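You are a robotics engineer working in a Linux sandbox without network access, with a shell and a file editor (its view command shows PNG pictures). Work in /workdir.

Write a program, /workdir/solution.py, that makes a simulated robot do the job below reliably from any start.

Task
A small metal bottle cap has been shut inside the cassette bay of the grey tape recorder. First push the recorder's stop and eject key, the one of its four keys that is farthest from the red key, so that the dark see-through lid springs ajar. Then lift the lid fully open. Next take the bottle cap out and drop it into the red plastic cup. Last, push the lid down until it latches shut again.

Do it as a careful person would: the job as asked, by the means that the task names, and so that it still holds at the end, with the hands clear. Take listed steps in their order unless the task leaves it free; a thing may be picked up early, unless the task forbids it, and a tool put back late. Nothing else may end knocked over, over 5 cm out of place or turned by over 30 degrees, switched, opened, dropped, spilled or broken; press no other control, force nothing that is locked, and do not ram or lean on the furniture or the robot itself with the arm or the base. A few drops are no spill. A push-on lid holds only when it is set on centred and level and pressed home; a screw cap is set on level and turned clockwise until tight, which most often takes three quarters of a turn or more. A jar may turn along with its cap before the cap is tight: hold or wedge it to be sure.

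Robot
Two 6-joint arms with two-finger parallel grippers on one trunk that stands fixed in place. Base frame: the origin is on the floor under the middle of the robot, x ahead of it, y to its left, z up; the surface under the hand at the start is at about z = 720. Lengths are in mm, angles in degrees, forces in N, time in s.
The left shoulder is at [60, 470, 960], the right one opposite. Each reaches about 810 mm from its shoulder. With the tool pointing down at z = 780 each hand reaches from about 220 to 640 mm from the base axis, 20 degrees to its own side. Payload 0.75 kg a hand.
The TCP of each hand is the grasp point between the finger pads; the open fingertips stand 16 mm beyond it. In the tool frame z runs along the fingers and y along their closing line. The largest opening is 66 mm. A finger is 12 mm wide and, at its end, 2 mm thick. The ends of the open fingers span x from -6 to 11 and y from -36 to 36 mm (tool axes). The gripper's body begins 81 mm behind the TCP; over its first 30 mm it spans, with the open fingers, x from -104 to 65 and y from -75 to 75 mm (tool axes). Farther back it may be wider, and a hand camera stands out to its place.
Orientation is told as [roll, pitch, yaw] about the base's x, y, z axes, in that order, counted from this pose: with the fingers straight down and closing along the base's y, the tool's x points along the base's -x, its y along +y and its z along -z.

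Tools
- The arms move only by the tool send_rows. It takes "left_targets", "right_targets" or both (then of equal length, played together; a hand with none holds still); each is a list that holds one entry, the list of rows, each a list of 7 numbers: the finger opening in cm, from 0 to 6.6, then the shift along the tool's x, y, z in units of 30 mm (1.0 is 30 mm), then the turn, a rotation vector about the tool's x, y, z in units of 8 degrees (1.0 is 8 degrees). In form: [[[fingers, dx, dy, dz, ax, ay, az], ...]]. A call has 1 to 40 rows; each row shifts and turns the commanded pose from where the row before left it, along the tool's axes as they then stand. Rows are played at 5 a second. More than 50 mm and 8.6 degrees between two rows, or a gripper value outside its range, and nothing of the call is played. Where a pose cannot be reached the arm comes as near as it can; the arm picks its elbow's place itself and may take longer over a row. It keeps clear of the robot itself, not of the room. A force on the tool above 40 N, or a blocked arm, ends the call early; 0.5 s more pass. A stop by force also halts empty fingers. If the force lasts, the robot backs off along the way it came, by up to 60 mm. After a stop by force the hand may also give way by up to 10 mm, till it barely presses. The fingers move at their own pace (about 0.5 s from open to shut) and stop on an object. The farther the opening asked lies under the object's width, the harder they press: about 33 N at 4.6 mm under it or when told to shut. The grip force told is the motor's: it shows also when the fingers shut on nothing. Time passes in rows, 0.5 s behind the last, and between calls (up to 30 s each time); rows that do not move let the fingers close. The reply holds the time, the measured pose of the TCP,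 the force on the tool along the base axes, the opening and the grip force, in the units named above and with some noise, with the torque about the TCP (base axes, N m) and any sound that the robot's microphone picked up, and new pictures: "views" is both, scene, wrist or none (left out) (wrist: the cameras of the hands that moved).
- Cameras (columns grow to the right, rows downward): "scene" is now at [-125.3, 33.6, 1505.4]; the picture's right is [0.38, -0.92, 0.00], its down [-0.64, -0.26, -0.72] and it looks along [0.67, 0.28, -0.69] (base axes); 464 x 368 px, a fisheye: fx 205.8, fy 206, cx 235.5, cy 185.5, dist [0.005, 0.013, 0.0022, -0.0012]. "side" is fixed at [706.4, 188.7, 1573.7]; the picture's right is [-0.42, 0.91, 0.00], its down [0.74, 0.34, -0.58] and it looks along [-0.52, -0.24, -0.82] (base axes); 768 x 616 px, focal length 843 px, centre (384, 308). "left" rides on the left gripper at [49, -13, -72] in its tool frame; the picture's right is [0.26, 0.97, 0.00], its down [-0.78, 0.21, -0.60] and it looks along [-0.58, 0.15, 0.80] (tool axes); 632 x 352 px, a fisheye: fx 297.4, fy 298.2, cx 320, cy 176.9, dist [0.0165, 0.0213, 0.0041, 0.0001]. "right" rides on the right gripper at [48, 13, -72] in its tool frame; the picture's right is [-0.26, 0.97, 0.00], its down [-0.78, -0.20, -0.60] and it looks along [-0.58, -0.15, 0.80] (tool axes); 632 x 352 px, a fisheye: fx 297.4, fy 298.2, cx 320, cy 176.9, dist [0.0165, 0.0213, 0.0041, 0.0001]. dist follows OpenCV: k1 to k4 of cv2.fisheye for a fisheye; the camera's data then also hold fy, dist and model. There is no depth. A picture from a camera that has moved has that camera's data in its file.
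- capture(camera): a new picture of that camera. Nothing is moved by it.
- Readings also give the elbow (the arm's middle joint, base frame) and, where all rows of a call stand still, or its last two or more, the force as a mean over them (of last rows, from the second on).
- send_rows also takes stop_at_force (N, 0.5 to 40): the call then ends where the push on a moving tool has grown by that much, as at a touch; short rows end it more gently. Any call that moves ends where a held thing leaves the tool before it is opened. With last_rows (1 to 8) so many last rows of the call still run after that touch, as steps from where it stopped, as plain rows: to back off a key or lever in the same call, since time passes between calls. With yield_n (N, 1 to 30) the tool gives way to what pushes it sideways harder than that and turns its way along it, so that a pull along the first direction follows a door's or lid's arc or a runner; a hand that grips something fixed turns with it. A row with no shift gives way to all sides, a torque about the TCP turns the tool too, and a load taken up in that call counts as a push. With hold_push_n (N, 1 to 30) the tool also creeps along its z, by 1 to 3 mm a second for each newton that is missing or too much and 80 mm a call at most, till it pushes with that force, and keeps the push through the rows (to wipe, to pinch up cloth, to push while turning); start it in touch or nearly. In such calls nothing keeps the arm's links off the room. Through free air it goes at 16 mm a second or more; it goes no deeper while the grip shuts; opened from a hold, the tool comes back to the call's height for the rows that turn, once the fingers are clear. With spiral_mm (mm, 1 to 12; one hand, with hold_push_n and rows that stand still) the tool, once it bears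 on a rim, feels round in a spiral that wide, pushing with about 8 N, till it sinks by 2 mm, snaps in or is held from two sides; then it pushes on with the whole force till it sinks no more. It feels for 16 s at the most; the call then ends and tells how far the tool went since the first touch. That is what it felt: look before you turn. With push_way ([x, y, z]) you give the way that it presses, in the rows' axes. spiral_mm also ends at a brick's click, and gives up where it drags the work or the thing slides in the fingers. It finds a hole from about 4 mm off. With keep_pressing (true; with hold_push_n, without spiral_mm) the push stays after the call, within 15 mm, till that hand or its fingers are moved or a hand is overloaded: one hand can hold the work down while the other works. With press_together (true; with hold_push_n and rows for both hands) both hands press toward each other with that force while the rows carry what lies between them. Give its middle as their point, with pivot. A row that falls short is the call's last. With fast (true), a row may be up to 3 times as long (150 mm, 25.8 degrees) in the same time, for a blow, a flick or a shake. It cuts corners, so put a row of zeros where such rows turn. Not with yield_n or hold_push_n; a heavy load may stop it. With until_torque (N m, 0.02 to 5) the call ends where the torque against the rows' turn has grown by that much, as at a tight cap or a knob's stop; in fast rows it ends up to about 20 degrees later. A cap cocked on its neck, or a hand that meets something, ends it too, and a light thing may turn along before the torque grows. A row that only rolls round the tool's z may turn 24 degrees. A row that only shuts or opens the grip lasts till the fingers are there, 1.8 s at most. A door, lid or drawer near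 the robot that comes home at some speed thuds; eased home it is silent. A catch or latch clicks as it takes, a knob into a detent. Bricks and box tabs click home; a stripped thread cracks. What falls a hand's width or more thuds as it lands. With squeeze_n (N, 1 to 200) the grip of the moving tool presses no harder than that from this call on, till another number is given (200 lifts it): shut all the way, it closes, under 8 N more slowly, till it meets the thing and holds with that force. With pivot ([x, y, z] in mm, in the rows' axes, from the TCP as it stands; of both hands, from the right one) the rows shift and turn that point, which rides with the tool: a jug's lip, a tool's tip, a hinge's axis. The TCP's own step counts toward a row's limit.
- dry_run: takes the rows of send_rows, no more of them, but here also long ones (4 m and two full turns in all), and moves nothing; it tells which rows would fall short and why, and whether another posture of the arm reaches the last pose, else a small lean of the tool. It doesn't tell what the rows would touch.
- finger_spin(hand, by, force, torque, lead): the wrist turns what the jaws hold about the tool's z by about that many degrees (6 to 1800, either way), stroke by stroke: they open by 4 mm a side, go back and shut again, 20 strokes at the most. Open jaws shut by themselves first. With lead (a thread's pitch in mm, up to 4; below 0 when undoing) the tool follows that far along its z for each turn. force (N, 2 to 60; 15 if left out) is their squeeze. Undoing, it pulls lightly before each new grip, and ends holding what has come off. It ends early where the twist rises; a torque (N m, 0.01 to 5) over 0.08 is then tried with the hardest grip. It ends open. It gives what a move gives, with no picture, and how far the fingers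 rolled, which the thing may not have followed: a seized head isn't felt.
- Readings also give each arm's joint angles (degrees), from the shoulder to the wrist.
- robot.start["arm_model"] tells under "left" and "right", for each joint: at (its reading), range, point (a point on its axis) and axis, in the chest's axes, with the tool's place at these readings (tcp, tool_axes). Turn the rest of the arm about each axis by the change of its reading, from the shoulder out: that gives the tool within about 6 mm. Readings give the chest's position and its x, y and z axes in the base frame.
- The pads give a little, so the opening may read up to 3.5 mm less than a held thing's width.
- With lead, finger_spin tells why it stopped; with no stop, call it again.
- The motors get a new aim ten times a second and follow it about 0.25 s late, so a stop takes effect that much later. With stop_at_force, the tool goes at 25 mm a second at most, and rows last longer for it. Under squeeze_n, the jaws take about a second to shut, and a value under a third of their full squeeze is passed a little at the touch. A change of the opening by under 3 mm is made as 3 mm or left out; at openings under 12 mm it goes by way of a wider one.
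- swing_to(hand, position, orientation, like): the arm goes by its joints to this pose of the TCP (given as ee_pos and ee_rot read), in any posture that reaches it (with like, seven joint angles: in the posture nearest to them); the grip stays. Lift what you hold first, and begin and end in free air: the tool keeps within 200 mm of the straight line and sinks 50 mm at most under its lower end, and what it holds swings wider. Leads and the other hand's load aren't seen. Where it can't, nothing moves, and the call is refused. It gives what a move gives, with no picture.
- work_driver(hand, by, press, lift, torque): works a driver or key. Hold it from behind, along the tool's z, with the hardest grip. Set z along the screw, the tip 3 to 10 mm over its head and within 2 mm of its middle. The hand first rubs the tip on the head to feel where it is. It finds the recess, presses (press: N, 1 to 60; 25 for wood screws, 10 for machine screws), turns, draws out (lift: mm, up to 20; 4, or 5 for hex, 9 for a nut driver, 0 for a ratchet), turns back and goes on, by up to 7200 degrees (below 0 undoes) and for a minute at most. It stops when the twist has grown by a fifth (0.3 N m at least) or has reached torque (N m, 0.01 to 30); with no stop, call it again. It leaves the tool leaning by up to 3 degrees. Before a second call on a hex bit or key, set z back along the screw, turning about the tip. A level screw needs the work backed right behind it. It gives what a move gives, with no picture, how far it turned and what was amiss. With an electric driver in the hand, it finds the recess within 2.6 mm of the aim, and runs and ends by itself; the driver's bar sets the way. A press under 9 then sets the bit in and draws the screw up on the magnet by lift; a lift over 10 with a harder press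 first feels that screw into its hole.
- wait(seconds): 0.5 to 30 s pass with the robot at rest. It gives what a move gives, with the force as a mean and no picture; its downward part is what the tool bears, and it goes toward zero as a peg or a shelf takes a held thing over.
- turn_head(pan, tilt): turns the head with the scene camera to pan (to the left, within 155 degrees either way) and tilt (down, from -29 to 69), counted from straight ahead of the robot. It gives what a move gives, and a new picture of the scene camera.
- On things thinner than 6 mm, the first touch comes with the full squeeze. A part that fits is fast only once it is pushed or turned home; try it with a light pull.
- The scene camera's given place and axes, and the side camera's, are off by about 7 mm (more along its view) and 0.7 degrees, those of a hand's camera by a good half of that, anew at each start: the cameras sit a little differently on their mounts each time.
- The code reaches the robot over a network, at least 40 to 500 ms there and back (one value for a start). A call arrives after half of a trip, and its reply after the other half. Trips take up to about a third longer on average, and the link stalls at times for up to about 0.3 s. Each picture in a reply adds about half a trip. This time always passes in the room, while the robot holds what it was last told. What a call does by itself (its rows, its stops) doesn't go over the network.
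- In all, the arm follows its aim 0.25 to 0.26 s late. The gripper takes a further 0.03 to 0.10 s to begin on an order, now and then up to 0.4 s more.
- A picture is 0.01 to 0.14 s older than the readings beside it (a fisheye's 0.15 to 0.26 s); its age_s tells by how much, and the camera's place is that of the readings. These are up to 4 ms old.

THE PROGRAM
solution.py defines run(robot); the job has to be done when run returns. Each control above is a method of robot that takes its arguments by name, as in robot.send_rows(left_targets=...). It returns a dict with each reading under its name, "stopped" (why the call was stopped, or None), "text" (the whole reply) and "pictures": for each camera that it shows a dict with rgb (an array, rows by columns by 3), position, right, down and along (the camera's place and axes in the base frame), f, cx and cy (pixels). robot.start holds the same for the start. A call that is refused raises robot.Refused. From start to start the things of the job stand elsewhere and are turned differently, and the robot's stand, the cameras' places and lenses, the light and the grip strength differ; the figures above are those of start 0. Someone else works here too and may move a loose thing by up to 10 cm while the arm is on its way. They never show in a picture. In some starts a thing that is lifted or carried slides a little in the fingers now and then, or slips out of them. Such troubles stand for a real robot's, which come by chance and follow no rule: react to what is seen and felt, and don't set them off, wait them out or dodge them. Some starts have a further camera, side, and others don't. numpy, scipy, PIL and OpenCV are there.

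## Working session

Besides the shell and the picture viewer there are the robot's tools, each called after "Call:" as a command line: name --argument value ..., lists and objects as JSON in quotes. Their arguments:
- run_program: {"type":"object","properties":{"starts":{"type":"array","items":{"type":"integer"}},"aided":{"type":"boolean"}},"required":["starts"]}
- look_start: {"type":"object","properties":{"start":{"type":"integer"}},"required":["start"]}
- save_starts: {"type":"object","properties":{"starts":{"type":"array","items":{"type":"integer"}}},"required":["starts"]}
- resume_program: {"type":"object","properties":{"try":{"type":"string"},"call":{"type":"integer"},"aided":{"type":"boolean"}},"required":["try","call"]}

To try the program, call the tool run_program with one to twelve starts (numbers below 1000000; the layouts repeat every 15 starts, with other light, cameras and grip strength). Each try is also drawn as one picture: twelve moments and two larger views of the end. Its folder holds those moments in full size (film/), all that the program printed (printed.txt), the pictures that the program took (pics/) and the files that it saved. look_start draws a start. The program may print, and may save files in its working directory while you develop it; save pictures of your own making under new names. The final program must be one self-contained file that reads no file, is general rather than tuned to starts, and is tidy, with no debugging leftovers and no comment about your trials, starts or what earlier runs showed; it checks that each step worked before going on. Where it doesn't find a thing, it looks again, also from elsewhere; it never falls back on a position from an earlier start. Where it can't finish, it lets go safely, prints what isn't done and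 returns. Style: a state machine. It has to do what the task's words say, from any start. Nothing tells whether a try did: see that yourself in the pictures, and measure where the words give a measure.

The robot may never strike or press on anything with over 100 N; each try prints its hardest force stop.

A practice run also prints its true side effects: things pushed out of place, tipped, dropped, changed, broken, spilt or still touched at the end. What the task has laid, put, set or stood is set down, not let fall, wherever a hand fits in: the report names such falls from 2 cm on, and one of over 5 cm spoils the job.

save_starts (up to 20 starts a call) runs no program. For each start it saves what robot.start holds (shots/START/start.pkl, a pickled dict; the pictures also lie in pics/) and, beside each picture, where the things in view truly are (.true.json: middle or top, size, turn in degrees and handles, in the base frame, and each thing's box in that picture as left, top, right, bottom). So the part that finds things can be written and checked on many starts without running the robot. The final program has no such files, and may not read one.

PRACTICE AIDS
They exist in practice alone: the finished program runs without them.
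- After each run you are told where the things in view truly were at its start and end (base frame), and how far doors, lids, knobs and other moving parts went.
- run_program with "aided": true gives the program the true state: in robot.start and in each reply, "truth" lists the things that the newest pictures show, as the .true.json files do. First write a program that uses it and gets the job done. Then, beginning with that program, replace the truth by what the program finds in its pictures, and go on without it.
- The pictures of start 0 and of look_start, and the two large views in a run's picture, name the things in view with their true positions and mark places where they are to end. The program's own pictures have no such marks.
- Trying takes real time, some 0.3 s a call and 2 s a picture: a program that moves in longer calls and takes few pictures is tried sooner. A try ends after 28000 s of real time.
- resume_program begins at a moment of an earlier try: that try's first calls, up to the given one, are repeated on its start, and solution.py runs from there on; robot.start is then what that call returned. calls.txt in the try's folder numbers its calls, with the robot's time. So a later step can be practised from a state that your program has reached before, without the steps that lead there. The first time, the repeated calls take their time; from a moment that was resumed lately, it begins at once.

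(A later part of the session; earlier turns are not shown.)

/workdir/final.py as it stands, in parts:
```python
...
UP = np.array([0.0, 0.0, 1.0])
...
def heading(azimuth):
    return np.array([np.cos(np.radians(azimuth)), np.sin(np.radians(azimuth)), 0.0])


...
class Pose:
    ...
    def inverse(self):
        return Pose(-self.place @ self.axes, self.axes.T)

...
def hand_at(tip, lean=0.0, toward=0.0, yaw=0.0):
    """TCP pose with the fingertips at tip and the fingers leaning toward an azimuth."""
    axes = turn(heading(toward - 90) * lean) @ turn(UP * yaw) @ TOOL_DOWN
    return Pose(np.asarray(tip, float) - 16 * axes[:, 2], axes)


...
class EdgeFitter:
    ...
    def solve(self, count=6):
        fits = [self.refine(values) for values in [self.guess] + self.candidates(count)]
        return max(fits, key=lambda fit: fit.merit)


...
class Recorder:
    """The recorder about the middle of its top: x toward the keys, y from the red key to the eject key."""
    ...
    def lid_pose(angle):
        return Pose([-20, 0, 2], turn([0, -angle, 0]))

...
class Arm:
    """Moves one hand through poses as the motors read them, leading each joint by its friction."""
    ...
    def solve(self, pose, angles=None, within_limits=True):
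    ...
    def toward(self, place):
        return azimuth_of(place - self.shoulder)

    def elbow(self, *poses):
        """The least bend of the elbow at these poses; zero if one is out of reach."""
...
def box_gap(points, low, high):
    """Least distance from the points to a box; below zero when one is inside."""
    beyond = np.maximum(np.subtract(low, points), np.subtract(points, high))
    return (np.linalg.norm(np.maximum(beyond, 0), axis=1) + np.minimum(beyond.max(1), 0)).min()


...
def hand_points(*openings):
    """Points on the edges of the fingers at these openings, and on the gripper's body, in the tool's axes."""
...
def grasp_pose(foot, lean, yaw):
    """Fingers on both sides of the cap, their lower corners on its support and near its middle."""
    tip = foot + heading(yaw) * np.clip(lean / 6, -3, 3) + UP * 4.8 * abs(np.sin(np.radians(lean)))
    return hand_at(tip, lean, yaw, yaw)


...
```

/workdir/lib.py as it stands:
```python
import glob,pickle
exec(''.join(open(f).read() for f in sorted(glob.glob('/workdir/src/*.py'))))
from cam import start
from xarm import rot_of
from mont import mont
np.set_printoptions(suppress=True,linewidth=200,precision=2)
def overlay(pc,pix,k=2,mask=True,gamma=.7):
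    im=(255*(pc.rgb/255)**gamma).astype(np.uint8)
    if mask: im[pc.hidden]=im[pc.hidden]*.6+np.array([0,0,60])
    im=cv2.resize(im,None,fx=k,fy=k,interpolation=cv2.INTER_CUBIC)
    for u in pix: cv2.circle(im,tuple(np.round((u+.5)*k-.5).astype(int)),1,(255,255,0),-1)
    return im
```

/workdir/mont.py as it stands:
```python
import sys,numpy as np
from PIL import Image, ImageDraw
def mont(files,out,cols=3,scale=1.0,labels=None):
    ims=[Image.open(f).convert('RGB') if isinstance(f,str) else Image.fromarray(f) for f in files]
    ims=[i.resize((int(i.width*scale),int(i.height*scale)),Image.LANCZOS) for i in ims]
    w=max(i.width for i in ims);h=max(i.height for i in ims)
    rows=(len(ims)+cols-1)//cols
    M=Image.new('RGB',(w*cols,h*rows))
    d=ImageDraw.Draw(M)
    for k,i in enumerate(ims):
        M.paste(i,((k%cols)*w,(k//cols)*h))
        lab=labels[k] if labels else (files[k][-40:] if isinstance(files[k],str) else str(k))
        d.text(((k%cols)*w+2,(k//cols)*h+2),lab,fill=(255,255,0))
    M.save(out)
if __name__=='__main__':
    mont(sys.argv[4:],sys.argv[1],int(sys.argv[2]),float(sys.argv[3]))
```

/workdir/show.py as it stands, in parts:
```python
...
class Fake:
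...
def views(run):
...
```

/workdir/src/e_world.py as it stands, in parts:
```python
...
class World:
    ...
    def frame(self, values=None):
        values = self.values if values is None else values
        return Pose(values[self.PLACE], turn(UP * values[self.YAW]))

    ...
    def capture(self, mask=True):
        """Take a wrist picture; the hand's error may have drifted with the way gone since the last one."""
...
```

View /workdir/v/b.png

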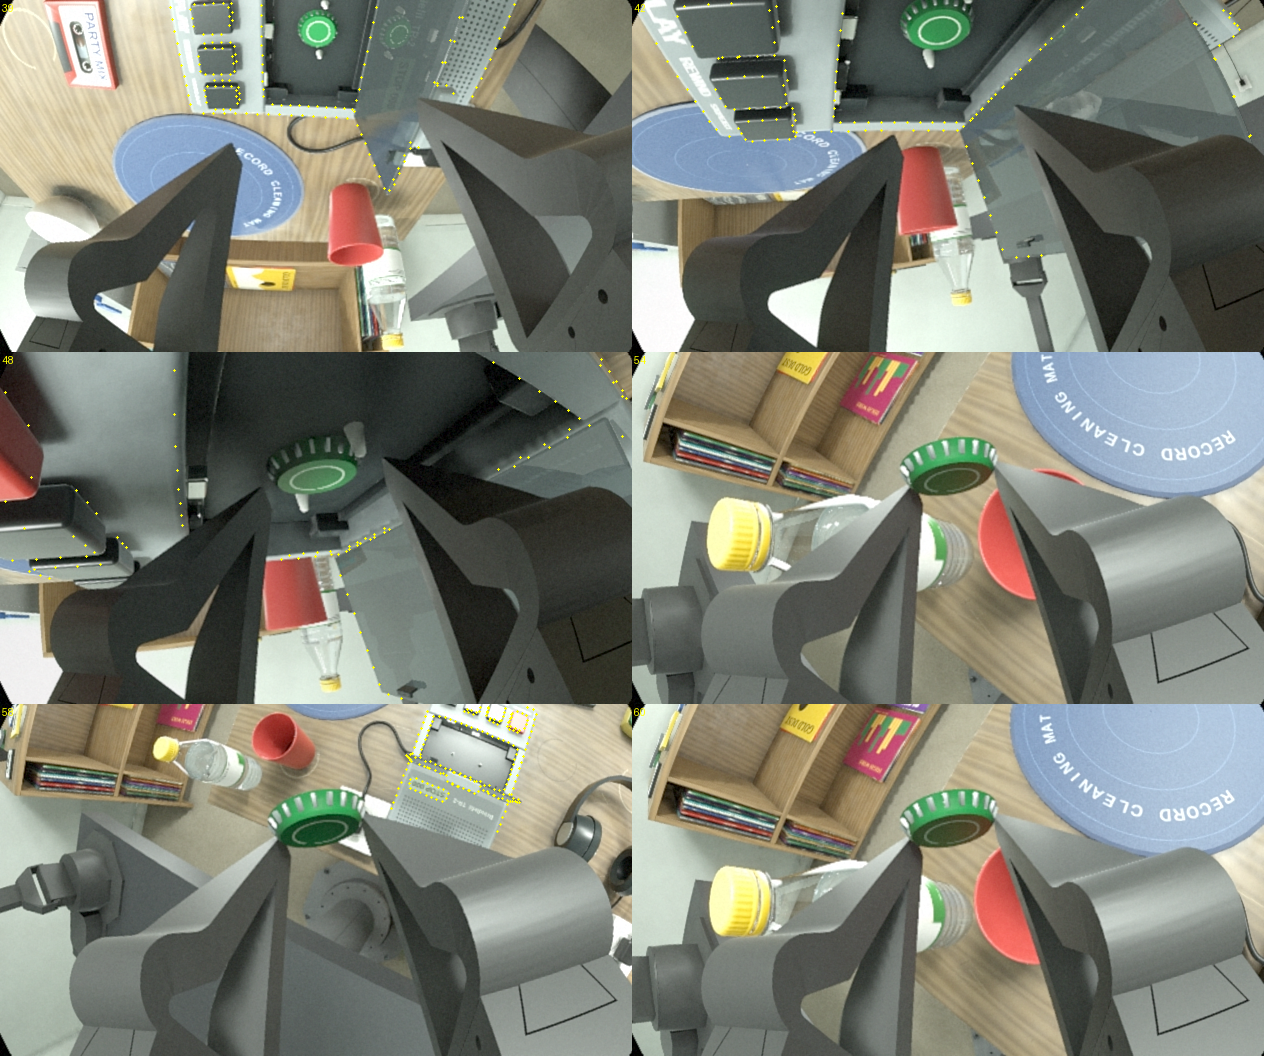

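View /workdir/v/a.png

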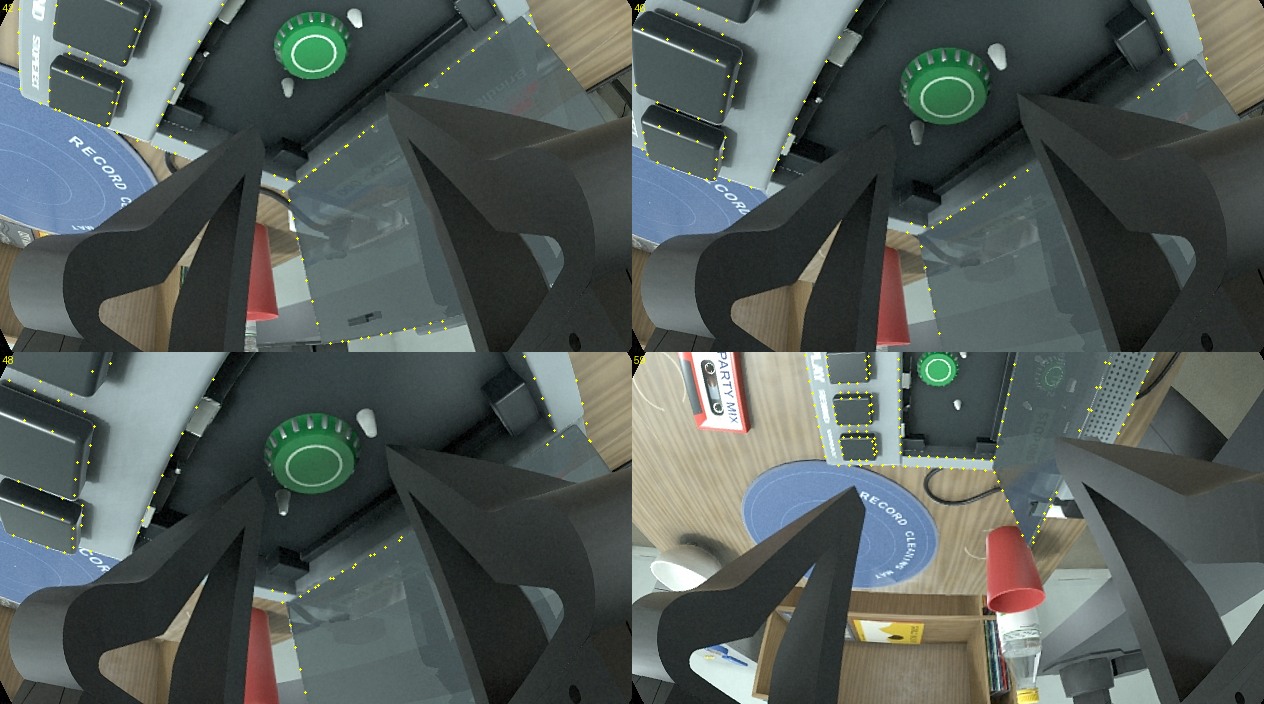

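```bash
cd /workdir && python3 show.py 015_start11 59,67,69,75,79,85 1 2; grep -E "plan_grasp|grip \(0|Retry|take_cap:" runs/015_start11/printed.txt | cut -c1-150
```

```text
  #15 grip (0,) {} w 0.0 F 17.8 moved [1.9 0.8 0.3] 
  #32 grip (0,) {'squeeze': 8} w 40.0 F 7.3 moved [ 0.8  0.  -0.1] 
  plan_grasp [ 17.6  -0.4 -17.7] (np.float64(-0.48708210117020984), (20, 145)) 6.9s
  #51 grip (0,) {'squeeze': 6} w 29.2 F 6.7 moved [0.6 0.1 0.1] 
drop_cap: Retry('the cap has left the fingers')
  plan_grasp [-22.6 105.7 -52.8] (np.float64(0.7762716494632285), (40, -45)) 3.6s
  #87 grip (0,) {'squeeze': 6} w 31.0 F 4.5 moved [-2.7 -2.  -2.9] 
take_cap: Retry('the cap has left the fingers')
  plan_grasp [-25.7 103.6 -53.2] (np.float64(0.10135199197516087), (40, -45)) 3.5s
  #121 grip (0,) {'squeeze': 6} w 33.8 F 4.1 moved [-2.4 -1.9 -1.5] 
take_cap: Retry('the cap has left the fingers')
  plan_grasp [-27.  102.5 -53.1] (np.float64(0.8213029874882629), (-35, 135)) 4.9s
  #154 grip (0,) {'squeeze': 6} w 44.4 F 6.9 moved [ 0.6  0.5 -0.1] 
take_cap: Retry('the cap has left the fingers')
  plan_grasp [-27.1 102.  -53.1] (np.float64(-0.31489564260046876), (40, -45)) 3.3s
  #189 grip (0,) {'squeeze': 6} w 35.6 F 4.2 moved [-1.5 -1.6 -1.4] 
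take_cap: Retry('the cap has left the fingers')
  plan_grasp [-27.  102.2 -52.7] (np.float64(0.6945821591959289), (-35, 135)) 3.3s
  #223 grip (0,) {'squeeze': 6} w 44.3 F 5.5 moved [0.1 0.8 0.2] 
take_cap: Retry('the cap has left the fingers')
  plan_grasp [183.8  74.  -51.8] (np.float64(-12.26709254951322), (-35, -165)) 6.7s
take_cap: Retry('the cap is not where it was')
  plan_grasp [-27.1 102.2 -52.7] (np.float64(0.5949826821961892), (-35, 135)) 3.2s
  #273 grip (0,) {'squeeze': 6} w 38.8 F 4.3 moved [-1.2 -0.3 -1.1] 
take_cap: Retry('the cap has left the fingers')
```

View /workdir/v/a.png

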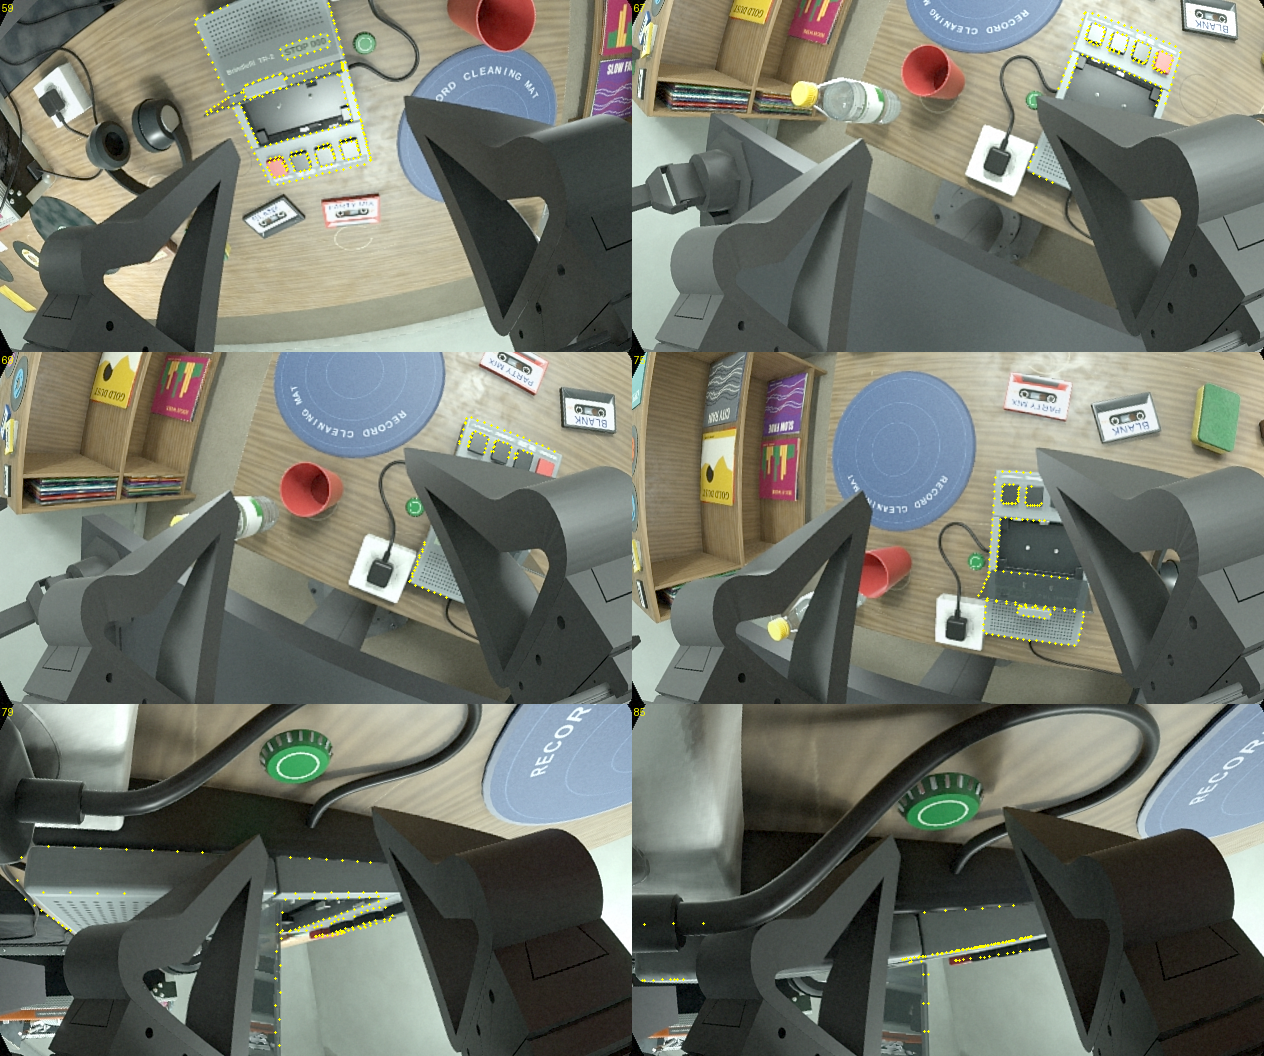

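```bash
cd /workdir && cat exp1.py; for r in 011_start3 012_start0 012_start1 012_start2; do echo $r; tail -n 14 runs/$r/printed.txt | cut -c1-170 | grep -v '^ *$'; done
```

```text
# ---- experiment: repeated grasps
def tr(job, name):
    for e in reversed(LOG):
        for t in e['r'].get('truth') or []:
            if t['name'] == name: return t
def captruth(job):
    c, r = tr(job, 'bottle cap'), tr(job, 'tape recorder')
    return np.array(c['centre']) - r['centre'] - [0, 0, 26], c.get('tilt')
def gp(foot, lean, yaw, fwd):
    return hand_at(foot + heading(yaw) * fwd + UP * 4.8 * np.sin(np.radians(lean)), lean, yaw, yaw)
def offset(job, foot, yaw):
    tip = job.hand()([0, 0, 16]); d = foot - tip
    low = job.hand()([-4.8, 0, 16])[2] - foot[2]
    return np.array([-d @ heading(yaw), -d @ heading(yaw + 90), low])
def take_cap(self):
    world, arm = self.world, self.arm
    arm.opening = 42
    self.travel(world.frame() * hand_at([20, -25, 125], 15, 100, 110)); arm.send([], hold=2)
    world.capture(); world.track_lid([99, 85], 5)
    for lean, yaw, fwd, sq, depth in TRIALS:
        floor = lambda: world.values[2] + Recorder.BAY_FLOOR
        f = world.find_round(CAP, floor(), 2)
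        if not f: print('XX no cap'); return
        foot = f[0]
        print('XX trial', lean, yaw, fwd, sq, depth, 'cap', captruth(self), 'seen', world.frame().inverse()(foot))
        if np.abs(world.frame().inverse()(foot)[:2] - [18, 0]).max() > 7: print('XX cap away'); return
        if self.hand().place[2] > 860: self.go(gp(foot, lean, yaw, fwd).shifted(UP * 100 - 10 * heading(90)))
        for h in (32, 15, 6):
            self.go(gp(foot, lean, yaw, fwd).shifted(UP * h), step=np.clip(h / 5, 3, 20), hold=2, free=h > 10)
            self.watch(); f = world.find_round(CAP, floor(), 2); foot = f[0] if f else foot
            print('XX  at', h, len(f), offset(self, foot, yaw))
        self.go(gp(foot, lean, yaw, fwd).shifted(UP * -depth), step=3, free=False, hold=2)
        self.watch(); f = world.find_round(CAP, floor(), 2); foot = f[0] if f else foot
        print('XX  seated', len(f), offset(self, foot, yaw))
        arm.grip(0, squeeze=sq); world.capture(); print('XX  grip w', arm.width, 'F', arm.read('finger_force'), captruth(self))
        g = gp(foot, lean, yaw, fwd)
        ok = self.go(g.shifted(UP * 45), step=5, free=False)
        ok = ok and self.go(g.shifted(UP * 110), g.shifted(UP * 45), step=30)
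        world.capture(); print('XX  lifted', ok, 'w', arm.width, captruth(self))
        if ok:
            d = np.array([18, 0, 0]) - captruth(self)[0]; d[2] = 0
            here = self.hand(); g = Pose([*(here.place + d)[:2], g.place[2]], g.axes)
            self.go(g.shifted(UP * 15), g.shifted(UP * 2), step=4, free=False)
            arm.grip(42)
            self.go(g.shifted(UP * 40), step=6, hold=2)
        else:
            arm.grip(42); self.go(g.shifted(UP * 70)); arm.swing(world.told_pose(g.shifted(UP * 70))); self.go(g.shifted(UP * 40), step=6, hold=2)
        self.watch()
Job.take_cap = take_cap
TRIALS = [(25, 135, 3, 6, 3), (25, 135, 3, 15, 3), (25, 135, 0, 6, 3), (25, 135, 0, 15, 3), (20, 140, 3, 6, 3), (25, 135, 3, 6, 0), (25, 135, 3, 6, -2), (25, 135, 3, 30, 3), (25, 135, 0, 30, 3), (25, 135, 3, 6, 7)]
011_start3
  #72 look  LID 100.0 cap [507, -126, 757] cup [435, 133, 770] der [491, -129, 746]
     fit True [ 494.5 -133.   771.3    0.5   99.8    1.6   -7.8    0.7    0.2   -1.4    1.5] n 346 q 0.72
  #73 t140 r move [ 418.6 -125.9  913.7] err [0.5 0.6 5.1] w 0.0   
  #74 t143 r move [ 418.6 -125.9  843.7] err [ 1.9 -0.4  4.8] w 0.0   
  #75 look  LID 100.0 cap [507, -126, 757] cup [435, 133, 770] der [491, -129, 746]
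  #76 t149 r move [ 533.4 -124.8  808.3] err [0.6 3.9 8.5] w 0.0   
  #77 look  LID 20.1 cup [435, 133, 770] der [491, -129, 746]
  #78 t152 r move [ 538.1 -124.8  792.4] err [1.2 3.6 9.2] w 0.0   
  #79 t153 r move [ 538.1 -124.8  787.4] err [2.2 3.5 9.3] w 0.0   
  #80 t155 r move [ 538.1 -124.8  782.4] err [ 2.8  3.3 10. ] w 0.0 click  
  #81 t159 r move [ 492.9 -125.2  906.6] err [-0.1  2.4  8.4] w 0.0   
  #82 grip (66,) {} w 65.7 F 0.0 moved [-0.2  0.7  1.2] 
  #83 look  LID -0.0 cup [435, 133, 770] der [491, -129, 746]
     fit True [ 494.5 -133.   771.3    0.6   -0.1    1.2   -3.7   -3.7   -0.    -0.9    2.4] n 359 q 0.62
012_start0
XX  seated 1 [-1.  -1.7  5.9]
  #190 grip (0,) {'squeeze': 30} w 23.6 F 33.0 moved [ 0.2  0.5 -0.1] 
  #191 look  LID 100.0 cap [463, -134, 773] cup [311, 112, 770] der [441, -129, 746]
XX  grip w 23.6 F 33.0 (array([22., -5.,  1.]), 55)
  #192 t363 r move [ 457.  -129.3  818.1] err [1.2 0.4 4.3] w 23.4   
  #193 t365 r move [ 457.  -129.3  818.1] err [-0.3  0.2  1. ] w 23.4   
  #194 look  LID 100.0 cap [461, -135, 817] cup [311, 112, 770] der [441, -129, 746]
XX  lifted True w 23.4 (array([20., -6., 45.]), 55)
  #195 t369 r move [ 454.7 -123.1  775.1] err [0.9 0.8 2.2] w 23.4   
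  #196 grip (42,) {} w 42.4 F 0.1 moved [-0.1 -0.1 -0.3] 
  #197 t374 r move [ 454.7 -123.1  813.1] err [0.6 0.2 2.2] w 42.4   
  #198 look  LID 100.0 cap [474, -131, 757] cup [311, 112, 770] der [441, -129, 746]
     fit True [ 437.2 -132.4  772.3    0.6   99.4   -0.3   -7.3   -3.3   -0.3   -1.8    1.5] n 227 q 0.70
XX no cap
012_start1
XX  seated 1 [ 2.  -1.2  5.2]
  #72 grip (0,) {'squeeze': 15} w 28.8 F 13.7 moved [1.4 1.2 0.1] 
  #73 look  LID 100.0 cap [509, -178, 757] cup [321, 56, 770] der [489, -179, 746]
XX  grip w 28.8 F 13.7 (array([ 20.,   1., -15.]), 0)
  #74 t141 r move [ 507.7 -180.9  823.2] err [-0.4  0.1  2. ] w 28.8   
  #75 t144 r move [ 507.8 -180.9  823.2] err [-0.5  0.5 -1.2] w 0.0  stopped in row 8 (right hand): the held thing left the tool; the commanded pose is now the measured o
  #76 look  LID 100.0 cap [524, -181, 757] cup [321, 56, 770] der [489, -179, 746]
XX  lifted False w 0.0 (array([ 35.,  -2., -15.]), 180)
  #77 grip (42,) {} w 41.9 F 0.1 moved [0.1 0.  0.3] 
  #78 t148 r move [ 507.8 -180.9  848.2] err [ 3.8 -0.3 13.6] w 41.9   
  #80 t151 r move [ 507.8 -180.9  818.2] err [-1.4  0.3 -4.8] w 41.9   
  #81 look  LID 100.0 cap [524, -181, 757] cup [321, 56, 770] der [489, -179, 746]
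     fit True [ 481.8 -187.8  771.6   -0.8  100.    -5.2   -9.9   -8.4   -1.5   -3.8    1.3] n 237 q 0.66
XX no cap
012_start2
     fit True [ 436.5 -129.9  771.6    0.2   99.1   -2.2   -4.3   -1.8   -0.1   -0.4    0. ] n 190 q 0.61
XX  seated 1 [ 3.4 -2.8  7.3]
  #210 grip (0,) {'squeeze': 6} w 29.0 F 6.6 moved [ 1.2  0.9 -0.1] 
  #211 look  LID 99.8 cap [465, -126, 760] cup [363, 100, 770] der [441, -128, 746]
XX  grip w 29.0 F 6.6 (array([ 24.,   2., -12.]), 9)
  #212 t378 r move [ 460.3 -126.2  815.2] err [-1.6 -0.7 -0.2] w 29.0   
  #213 t380 r move [ 460.3 -126.2  815.2] err [-0.1 -0.  -1.1] w 29.0   
  #214 look  LID 99.8 cap [462, -130, 800] cup [363, 100, 770] der [441, -128, 746]
XX  lifted True w 29.0 (array([21., -2., 28.]), 8)
  #215 t384 r move [ 457.2 -124.2  772.2] err [-0.7 -0.1  1.3] w 28.7   
  #216 grip (42,) {} w 41.6 F 0.1 moved [-0.1 -0.1  0.1] 
  #217 t389 r move [ 457.2 -124.2  810.2] err [-1.2 -1.2  1.1] w 41.6   
  #218 look  LID 99.9 cap [459, -128, 757] cup [363, 100, 770] der [441, -128, 746]
     fit True [ 436.4 -129.9  771.6    0.1   99.1   -1.6   -4.6   -1.4   -0.3    0.1    0.1] n 217 q 0.65
```

```bash
cd /workdir && cat > t25.py <<'EOF'
from show import *
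L=pickle.load(open('/workdir/runs/015_start3/log.pkl','rb')); rb=Fake(L[0]['r'])
for side in ('right','left'):
    a=Arm(rb,side); print(side,a.shoulder,a.span,a.limits.tolist(),a.joint_axes.tolist(), a.zero)
    for place in ((435,133),(352,-94),(360,90),(498,149),(569,205)):
        tip=np.array([*place,1090.]); tw=a.toward(tip)
        for turned in (160,-160,140,-140):
            out=[]
            for pull in (0,60,120,200):
                p=hand_at(tip-heading(tw)*pull,35+pull/15,tw,tw+turned)
                out.append(a.solve(p,within_limits=False).round().astype(int).tolist() if pull==120 else round(a.elbow(p)))
            print(place,turned,out)
EOF
python3 t25.py
```

```text
right [  59.9 -470.   960. ] 605.8702641856602 [[-171.0, 171.0], [-100.0, 66.0], [18.0, 174.0], [-171.0, 171.0], [-101.0, 122.0], [-171.0, 171.0]] [[0.0, 0.0, 1.0], [-0.7721005173075199, 0.6355004257854279, 0.0], [-0.7721005173075199, 0.6355004257854279, 0.0], [0.6349907101538652, 0.7714887132026882, -0.0398994162758098], [-0.7721005018654894, 0.6355004130754027, 0.00020000013000012678], [-0.006700315793325184, -0.007800367639990513, -0.9999471286187839]] [50.54  9.3  82.98  0.01 88.31 50.54]
(435, 133) 160 [0, 34, [58, 17, 70, 0, 50, -160], 97]
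(435, 133) -160 [0, 34, [58, 17, 70, 0, 50, 160], 97]
(435, 133) 140 [0, 34, [58, 17, 70, 0, 50, -140], 97]
(435, 133) -140 [0, 34, [58, 17, 70, 0, 50, 140], 97]
(352, -94) 160 [90, 106, [52, -29, 119, 0, 46, -160], 133]
(352, -94) -160 [90, 106, [52, -29, 119, 0, 46, 160], 133]
(352, -94) 140 [90, 106, [52, -29, 119, 0, 46, -140], 133]
(352, -94) -140 [90, 106, [52, -29, 119, 0, 46, 140], 133]
(360, 90) 160 [31, 69, [62, 2, 90, 0, 45, -160], 112]
(360, 90) -160 [32, 69, [62, 2, 90, 0, 45, 160], 112]
(360, 90) 140 [31, 69, [62, 2, 90, 0, 45, -140], 112]
(360, 90) -140 [31, 69, [62, 2, 90, 0, 45, 140], 112]
(498, 149) 160 [0, 0, [55, 29, 51, 0, 57, -160], 86]
(498, 149) -160 [0, 0, [55, 29, 51, 0, 57, 160], 86]
(498, 149) 140 [0, 0, [55, 29, 51, 0, 57, -140], 86]
(498, 149) -140 [0, 0, [55, 29, 51, 0, 57, 140], 86]
(569, 205) 160 [0, 0, [53, 47, 22, 0, 63, -160], 58]
(569, 205) -160 [0, 0, [53, 47, 22, 0, 63, 160], 58]
(569, 205) 140 [0, 0, [53, 47, 22, 0, 63, -140], 58]
(569, 205) -140 [0, 0, [53, 47, 22, 0, 63, 140], 58]
left [ 59.9 470.  960. ] 605.898691465681 [[-171.0, 171.0], [-100.0, 66.0], [18.0, 174.0], [-171.0, 171.0], [-101.0, 122.0], [-171.0, 171.0]] [[0.0, 0.0, -1.0], [0.7938750647758169, 0.6080809004788691, 0.0], [0.7938750647758169, 0.6080809004788691, 0.0], [-0.6063119020194561, 0.791615539565564, -0.07570148603475645], [0.7938750608066909, 0.6080808974386557, 9.999685864802758e-05], [0.007600152840610452, -0.010100203117127048, 0.9999201085955778]] [52.55 20.42 65.24 -0.01 95.07 52.52]
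(435, 133) 160 [0, 0, [42, -23, 115, 0, 45, -200], 0]
(435, 133) -160 [0, 0, [42, -23, 115, 0, 45, 200], 0]
(435, 133) 140 [0, 0, [42, -23, 115, 0, 45, -220], 0]
(435, 133) -140 [0, 0, [42, -23, 115, 0, 45, 220], 0]
(352, -94) 160 [0, 0, [63, 2, 90, 0, 45, -200], 0]
(352, -94) -160 [0, 0, [63, 2, 90, 0, 45, 200], 0]
(352, -94) 140 [32, 69, [63, 2, 90, 0, 45, 140], 112]
(352, -94) -140 [0, 0, [63, 2, 90, 0, 45, 220], 0]
(360, 90) 160 [0, 0, [52, -27, 118, 0, 46, -200], 0]
(360, 90) -160 [0, 0, [52, -27, 118, 0, 46, 200], 0]
(360, 90) 140 [0, 0, [52, -27, 118, 0, 46, -220], 0]
(360, 90) -140 [0, 0, [52, -27, 118, 0, 46, 220], 0]
(498, 149) 160 [0, 0, [36, -16, 109, 0, 44, -200], 0]
(498, 149) -160 [0, 0, [36, -16, 109, 0, 44, 200], 0]
(498, 149) 140 [0, 0, [36, -16, 109, 0, 44, -220], 0]
(498, 149) -140 [0, 0, [36, -16, 109, 0, 44, 220], 0]
(569, 205) 160 [0, 0, [28, -10, 103, 0, 43, -200], 0]
(569, 205) -160 [0, 0, [28, -10, 103, 0, 44, 200], 0]
(569, 205) 140 [0, 0, [27, -10, 103, 0, 43, -220], 0]
(569, 205) -140 [0, 0, [28, -10, 103, 0, 44, 220], 0]
```

```bash
cd /workdir && for r in 012_start0 012_start1 012_start2; do echo $r; grep -E "^XX (trial| seated| grip| lifted)" runs/$r/printed.txt | sed -e 's/XX //; s/(array//g; s/seen.*//' | paste - - - - | cut -c1-230; done
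```

```text
012_start0
trial 25 135 3 6 3 cap ([ 18.,   0., -15.]), 0) 	 seated 1 [ 3.1 -1.4  5.3]	 grip w 29.0 F 6.0 ([ 20.,   2., -15.]), 0)	 lifted True w 28.8 ([17.,  0., 30.]), 1)
trial 25 135 3 15 3 cap ([ 18.,  -1., -15.]), 0) 	 seated 1 [ 2.4 -2.5  6.4]	 grip w 28.4 F 15.4 ([ 20.,   1., -15.]), 0)	 lifted True w 27.6 ([18.,  1., 27.]), 1)
trial 25 135 0 6 3 cap ([ 19.,  -2., -15.]), 0) 	 seated 1 [-2.3 -2.5  6.5]	 grip w 28.6 F 6.1 ([ 20.,   1., -15.]), 0)	 lifted True w 28.4 ([16.,  0., 29.]), 0)
trial 25 135 0 15 3 cap ([ 22.,   1., -15.]), 0) 	 seated 1 [-1.4 -1.6  6.5]	 grip w 28.4 F 12.9 ([ 21.,   3., -15.]), 0)	 lifted False w 0.0 ([ 21.,   4., -15.]), 0)
trial 20 140 3 6 3 cap ([ 21.,   4., -15.]), 0) 	 seated 1 [ 2.5 -2.2  4.5]	 grip w 29.2 F 4.0 ([ 24.,   6., -14.]), 2)	 lifted True w 29.2 ([22.,  5., 32.]), 2)
trial 25 135 3 6 0 cap ([ 19.,  -2., -15.]), 0) 	 seated 1 [ 2.3 -3.3  5.3]	 grip w 29.2 F 6.9 ([ 22.,   0., -14.]), 4)	 lifted True w 29.2 ([21., -2., 31.]), 3)
trial 25 135 3 6 -2 cap ([ 15.,   1., -15.]), 0) 	 seated 1 [ 2.8 -2.4  7.7]	 grip w 28.4 F 4.2 ([ 18.,   2., -15.]), 0)	 lifted True w 28.4 ([15.,  2., 28.]), 1)
trial 25 135 3 30 3 cap ([ 20.,   0., -15.]), 0) 	 seated 1 [ 3.1 -0.2  5.5]	 grip w 28.4 F 32.9 ([ 21.,   1., -14.]), 2)	 lifted True w 28.4 ([20.,  1., 29.]), 3)
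trial 25 135 0 30 3 cap ([ 16.,  -1., -15.]), 0) 	 seated 1 [-1.  -1.7  5.9]	 grip w 23.6 F 33.0 ([22., -5.,  1.]), 55)	 lifted True w 23.4 ([20., -6., 45.]), 55)
012_start1
trial 25 135 3 6 3 cap ([ 18.,   0., -15.]), 0) 	 seated 1 [2.7 1.3 4.8]	 grip w 29.1 F 4.7 ([ 19.,   0., -15.]), 0)	 lifted True w 29.1 ([18.,  2., 29.]), 0)
trial 25 135 3 15 3 cap ([ 17.,  -2., -15.]), 0) 	 seated 1 [ 2.  -1.2  5.2]	 grip w 28.8 F 13.7 ([ 20.,   1., -15.]), 0)	 lifted False w 0.0 ([ 35.,  -2., -15.]), 180)
012_start2
trial 25 135 3 6 3 cap ([ 18.,   0., -15.]), 0) 	 seated 1 [ 2.2 -0.9  7.8]	 grip w 29.0 F 5.6 ([ 20.,   3., -15.]), 1)	 lifted True w 29.0 ([18.,  2., 26.]), 1)
trial 25 135 3 15 3 cap ([ 17.,  -1., -15.]), 0) 	 seated 1 [ 2.4 -3.1  7.4]	 grip w 28.7 F 15.1 ([ 20.,   1., -13.]), 2)	 lifted True w 28.7 ([16.,  0., 29.]), 2)
trial 25 135 0 6 3 cap ([ 18.,   2., -15.]), 0) 	 seated 1 [-1.  -2.8  7.6]	 grip w 29.4 F 6.2 ([ 20.,   4., -14.]), 1)	 lifted True w 29.0 ([17.,  4., 28.]), 1)
trial 25 135 0 15 3 cap ([ 18.,   0., -15.]), 0) 	 seated 1 [-0.  -2.7  8. ]	 grip w 28.3 F 14.9 ([ 20.,   3., -14.]), 6)	 lifted True w 28.7 ([16.,  1., 28.]), 5)
trial 20 140 3 6 3 cap ([ 21.,   0., -15.]), 0) 	 seated 1 [ 3.7 -2.4  6.4]	 grip w 29.0 F 6.2 ([ 23.,   3., -14.]), 0)	 lifted True w 29.0 ([21.,  0., 28.]), 1)
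trial 25 135 3 6 0 cap ([ 17.,   0., -15.]), 0) 	 seated 1 [3.  0.3 7.4]	 grip w 29.0 F 5.8 ([ 20.,   3., -13.]), 7)	 lifted True w 29.0 ([17., -1., 28.]), 7)
trial 25 135 3 6 -2 cap ([ 17.,  -1., -15.]), 0) 	 seated 1 [ 0.9 -0.8  8. ]	 grip w 29.0 F 4.1 ([ 19.,   2., -15.]), 1)	 lifted True w 29.0 ([17.,  0., 27.]), 2)
trial 25 135 3 30 3 cap ([ 17.,   0., -15.]), 0) 	 seated 1 [ 1.6 -1.8  7.6]	 grip w 28.3 F 25.6 ([19.,  3., -8.]), 20)	 lifted True w 28.3 ([14.,  0., 33.]), 20)
trial 25 135 0 30 3 cap ([ 21.,   0., -15.]), 0) 	 seated 1 [-1.8 -1.9  8.3]	 grip w 27.3 F 25.8 ([29., -3., -5.]), 15)	 lifted True w 26.9 ([24., -3., 35.]), 15)
trial 25 135 3 6 7 cap ([ 20.,   1., -15.]), 0) 	 seated 1 [ 3.4 -2.8  7.3]	 grip w 29.0 F 6.6 ([ 24.,   2., -12.]), 9)	 lifted True w 29.0 ([21., -2., 28.]), 8)
```

```bash
cd /workdir && cat > solution.py <<'EOF'
def run(robot):
    robot.capture(camera="right")
    for w in (3.6, 3.2, 2.8, 2.0):
        r=robot.send_rows(right_targets=[[[w,0,0,0,0,0,0]]*4], squeeze_n=6, views="wrist")
        print(w, r["right_gripper_width"], r["right_finger_force"], r["right_ee_pos"], [t["centre"] for t in r["truth"] if t["name"]=="bottle cap"])
EOF
sed -n 47,52p runs/015_start9/calls.txt | cut -c1-200
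```

```text
47 116.4 s send_rows
48 116.6 s capture
49 119.0 s send_rows
50 124.7 s send_rows
51 126.4 s send_rows
52 131.0 s send_rows
```

Call:
resume_program --try "015_start9" --call 49 --aided true

```text
start 9: the program ran to its end; ended at 126 s after 5 calls; force stops 0; side effects: crown cap is still touched; recorder is still touched; picture: runs/016_start9/film.png
truly, at the start (base frame, mm): tape stop and eject button middle [532.0, -79.0, 777.0], slid to -0.0 (shut 0.0, open 4.0); cassette lid middle [466.0, -130.0, 775.0], turned to -0.0 degrees (shut 0.0, open 100.0); plastic cup middle [358.0, 113.0, 770.0], turned -39.0 degrees; lid middle [320.0, 220.0, 930.0], turned 90.0 degrees; water bottle middle [320.0, 220.0, 826.0], turned 90.0 degrees; recorder plug middle [310.0, -10.0, 754.0], turned 90.0 degrees; recorder cord middle [426.0, 3.0, 733.0]; tape recorder middle [440.0, -130.0, 746.0], turned 90.0 degrees; tape record button middle [532.0, -181.0, 777.0], slid to -0.0 (shut 0.0, open 4.0); tape play button middle [532.0, -147.0, 777.0], slid to -0.0 (shut 0.0, open 4.0); tape rewind button middle [532.0, -113.0, 777.0], slid to -0.0 (shut 0.0, open 4.0); headphones middle [466.0, -385.0, 758.0], turned -90.0 degrees
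truly, at the end (base frame, mm): tape stop and eject button middle [531.0, -78.0, 777.0], slid to -0.0 (shut 0.0, open 4.0); cassette lid middle [411.0, -129.0, 820.0], turned to 100.0 degrees (shut 0.0, open 100.0); bottle cap middle [461.0, -130.0, 757.0], turned 80.0 degrees; plastic cup middle [358.0, 113.0, 770.0], turned -39.0 degrees; tape recorder middle [439.0, -129.0, 746.0], turned 90.0 degrees; tape rewind button middle [531.0, -112.0, 777.0], slid to -0.0 (shut 0.0, open 4.0); tape play button middle [531.0, -146.0, 777.0], slid to -0.0 (shut 0.0, open 4.0); tape record button middle [532.0, -180.0, 777.0], slid to -0.0 (shut 0.0, open 4.0); recorder cord middle [425.0, 3.0, 733.0]; recorder plug middle [310.0, -10.0, 754.0], turned 90.0 degrees; lid middle [320.0, 220.0, 930.0], turned 90.0 degrees; cassette middle [690.0, -110.0, 725.0], turned 81.0 degrees; cassette middle [665.0, -250.0, 725.0], turned 107.0 degrees; headphones middle [466.0, -385.0, 758.0], turned -90.0 degrees; record cleaning mat middle [600.0, 135.0, 721.0], turned 90.0 degrees; water bottle middle [320.0, 220.0, 826.0], turned 90.0 degrees
truly, parts that move: tape stop and eject button slides from 0 (shut) to 4 (open) mm: -0 at the start, -0 to 4 on the way, -0 at the end; cassette lid turns from 0 (shut) to 100 (open) degrees: -0 at the start, -0 to 100 on the way, 100 at the end; tape record button slides from 0 (shut) to 4 (open) mm: -0 at the start, -0 to -0 on the way, -0 at the end; tape play button slides from 0 (shut) to 4 (open) mm: -0 at the start, -0 to -0 on the way, -0 at the end; tape rewind button slides from 0 (shut) to 4 (open) mm: -0 at the start, -0 to -0 on the way, -0 at the end
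3.6 35.7 0.1 [457.8, -129.1, 777.2] [[457.0, -129.0, 757.0]]
3.2 33.0 1.1 [458.0, -128.7, 777.2] [[458.0, -129.0, 757.0]]
2.8 28.6 4.2 [458.0, -128.6, 777.2] [[461.0, -130.0, 757.0]]
2.0 28.3 5.0 [458.0, -128.6, 777.2] [[461.0, -130.0, 757.0]]
```

```bash
cd /workdir && ls runs/016_start9/pics | tail -12; python3 - <<'EOF'
import glob,numpy as np,cv2
from PIL import Image
from mont import mont
fs=sorted(glob.glob('runs/016_start9/pics/*right.png'))[-5:]
ims=[cv2.resize((255*(np.array(Image.open(f).convert('RGB'))[30:200,200:440]/255)**.6).astype(np.uint8),None,fx=2,fy=2,interpolation=cv2.INTER_CUBIC) for f in fs]
mont(ims,'v/a.png',3)
EOF
```

```text
068_right.json
068_right.png
069_right.json
069_right.png
070_right.json
070_right.png
071_right.json
071_right.png
072_right.json
072_right.png
```

View /workdir/v/a.png

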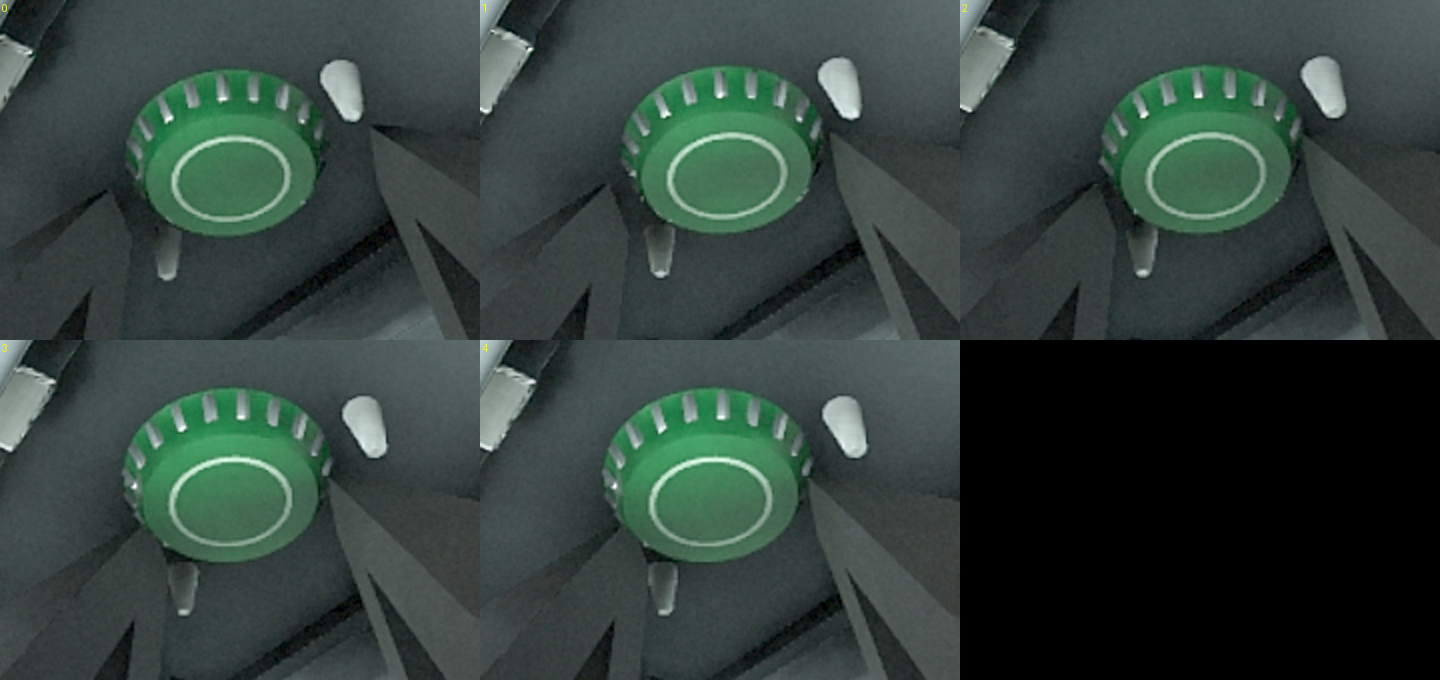

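```bash
cd /workdir && cat > t26.py <<'EOF'
from show import *
for e,W in views('015_start9'):
    if e['n']==39: break
W.values=e['fit']['values']; W.values[4]=100
foot=W.frame()([18,0,-18]); pts=hand_points(42,30); print(len(pts))
T=W.frame().inverse(); tl=Recorder.lid_pose(100).inverse()
for lean in (15,20,25,30):
    for yaw in (125,130,135,140,145,150):
        p=T(grasp_pose(foot,lean,yaw+W.values[3])(pts)); near=p[p[:,2]>-15]
        print(lean,yaw,'lid %.1f'%min(box_gap(tl(p+UP*l),*Recorder.PLATE) for l in (0,10,20)),'keys %.1f'%min(box_gap(near,*b) for b in Recorder.KEYS),np.array([box_gap(near,*b) for b in Recorder.SOLIDS]).round(1))
EOF
python3 t26.py
```

```text
1830
15 125 lid -0.5 keys 20.1 [ 8.   8.2  6.7 12.   8.6 39.2 30.9  9.3  4.8]
15 130 lid -0.9 keys 20.3 [ 8.   8.9  7.4 12.8  9.4 37.5 29.6  7.9  3.5]
15 135 lid -0.4 keys 20.9 [ 8.   9.6  8.4 13.9 10.3 36.1 28.6  6.4  2.1]
15 140 lid 0.8 keys 21.7 [ 8.  10.7  9.4 15.2 11.4 34.8 27.8  5.   1.4]
15 145 lid 5.8 keys 22.7 [ 8.  11.9 10.6 16.7 12.7 33.8 27.3  3.6  0.1]
15 150 lid 11.2 keys 23.9 [ 8.  13.4 12.1 18.4 14.2 33.1 27.1  2.4 -0.8]
20 125 lid -0.7 keys 17.7 [ 7.4  7.   6.  13.   9.3 40.9 28.   9.3  4.1]
20 130 lid -0.7 keys 17.4 [ 7.4  7.4  6.8 14.  10.1 39.2 27.1  7.8  3.1]
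20 135 lid 1.7 keys 17.8 [ 7.4  8.2  7.6 15.1 11.1 37.7 26.2  6.4  1.6]
20 140 lid 6.8 keys 18.5 [ 7.4  9.1  8.5 16.5 12.2 36.3 25.5  5.   0.9]
20 145 lid 12.3 keys 19.3 [ 7.4 10.2  9.7 18.  13.5 35.2 25.1  3.8 -0.1]
20 150 lid 16.1 keys 20.2 [ 7.4 11.5 11.1 19.7 15.  34.3 25.   2.5 -0.8]
25 125 lid -0.7 keys 14.5 [ 7.3  5.3  5.2 14.2 10.1 42.7 24.5  9.4  3. ]
25 130 lid 2.1 keys 14.3 [ 7.3  5.7  5.7 15.2 11.  41.  23.8  8.   2.1]
25 135 lid 7.4 keys 14.4 [ 7.3  6.4  6.4 16.5 12.  39.4 23.4  6.6  0.8]
25 140 lid 13.0 keys 14.8 [ 7.3  7.1  7.3 17.9 13.2 37.9 22.9  5.2  0.3]
25 145 lid 16.7 keys 15.4 [ 7.3  8.1  8.5 19.5 14.6 36.7 22.7  3.9 -0.7]
25 150 lid 18.5 keys 16.2 [ 7.3  9.3  9.8 21.3 16.1 35.7 22.7  2.9 -1.2]
30 125 lid 1.6 keys 10.8 [ 7.3  3.7  4.1 15.3 10.9 44.3 20.7  9.6  1.9]
30 130 lid 7.1 keys 11.5 [ 7.3  4.   4.5 16.4 11.8 42.5 20.2  8.2  1.1]
30 135 lid 12.9 keys 10.8 [ 7.3  4.5  5.2 17.8 12.9 40.9 19.9  6.8  0.3]
30 140 lid 16.5 keys 11.0 [ 7.3  5.   6.1 19.3 14.1 39.4 19.8  5.4 -0.1]
30 145 lid 18.2 keys 11.4 [ 7.3  5.9  7.2 20.9 15.5 38.1 19.8  4.1 -1.1]
30 150 lid 20.1 keys 12.0 [ 7.3  7.2  8.1 22.7 17.  36.9 20.1  3.1 -1.6]
```

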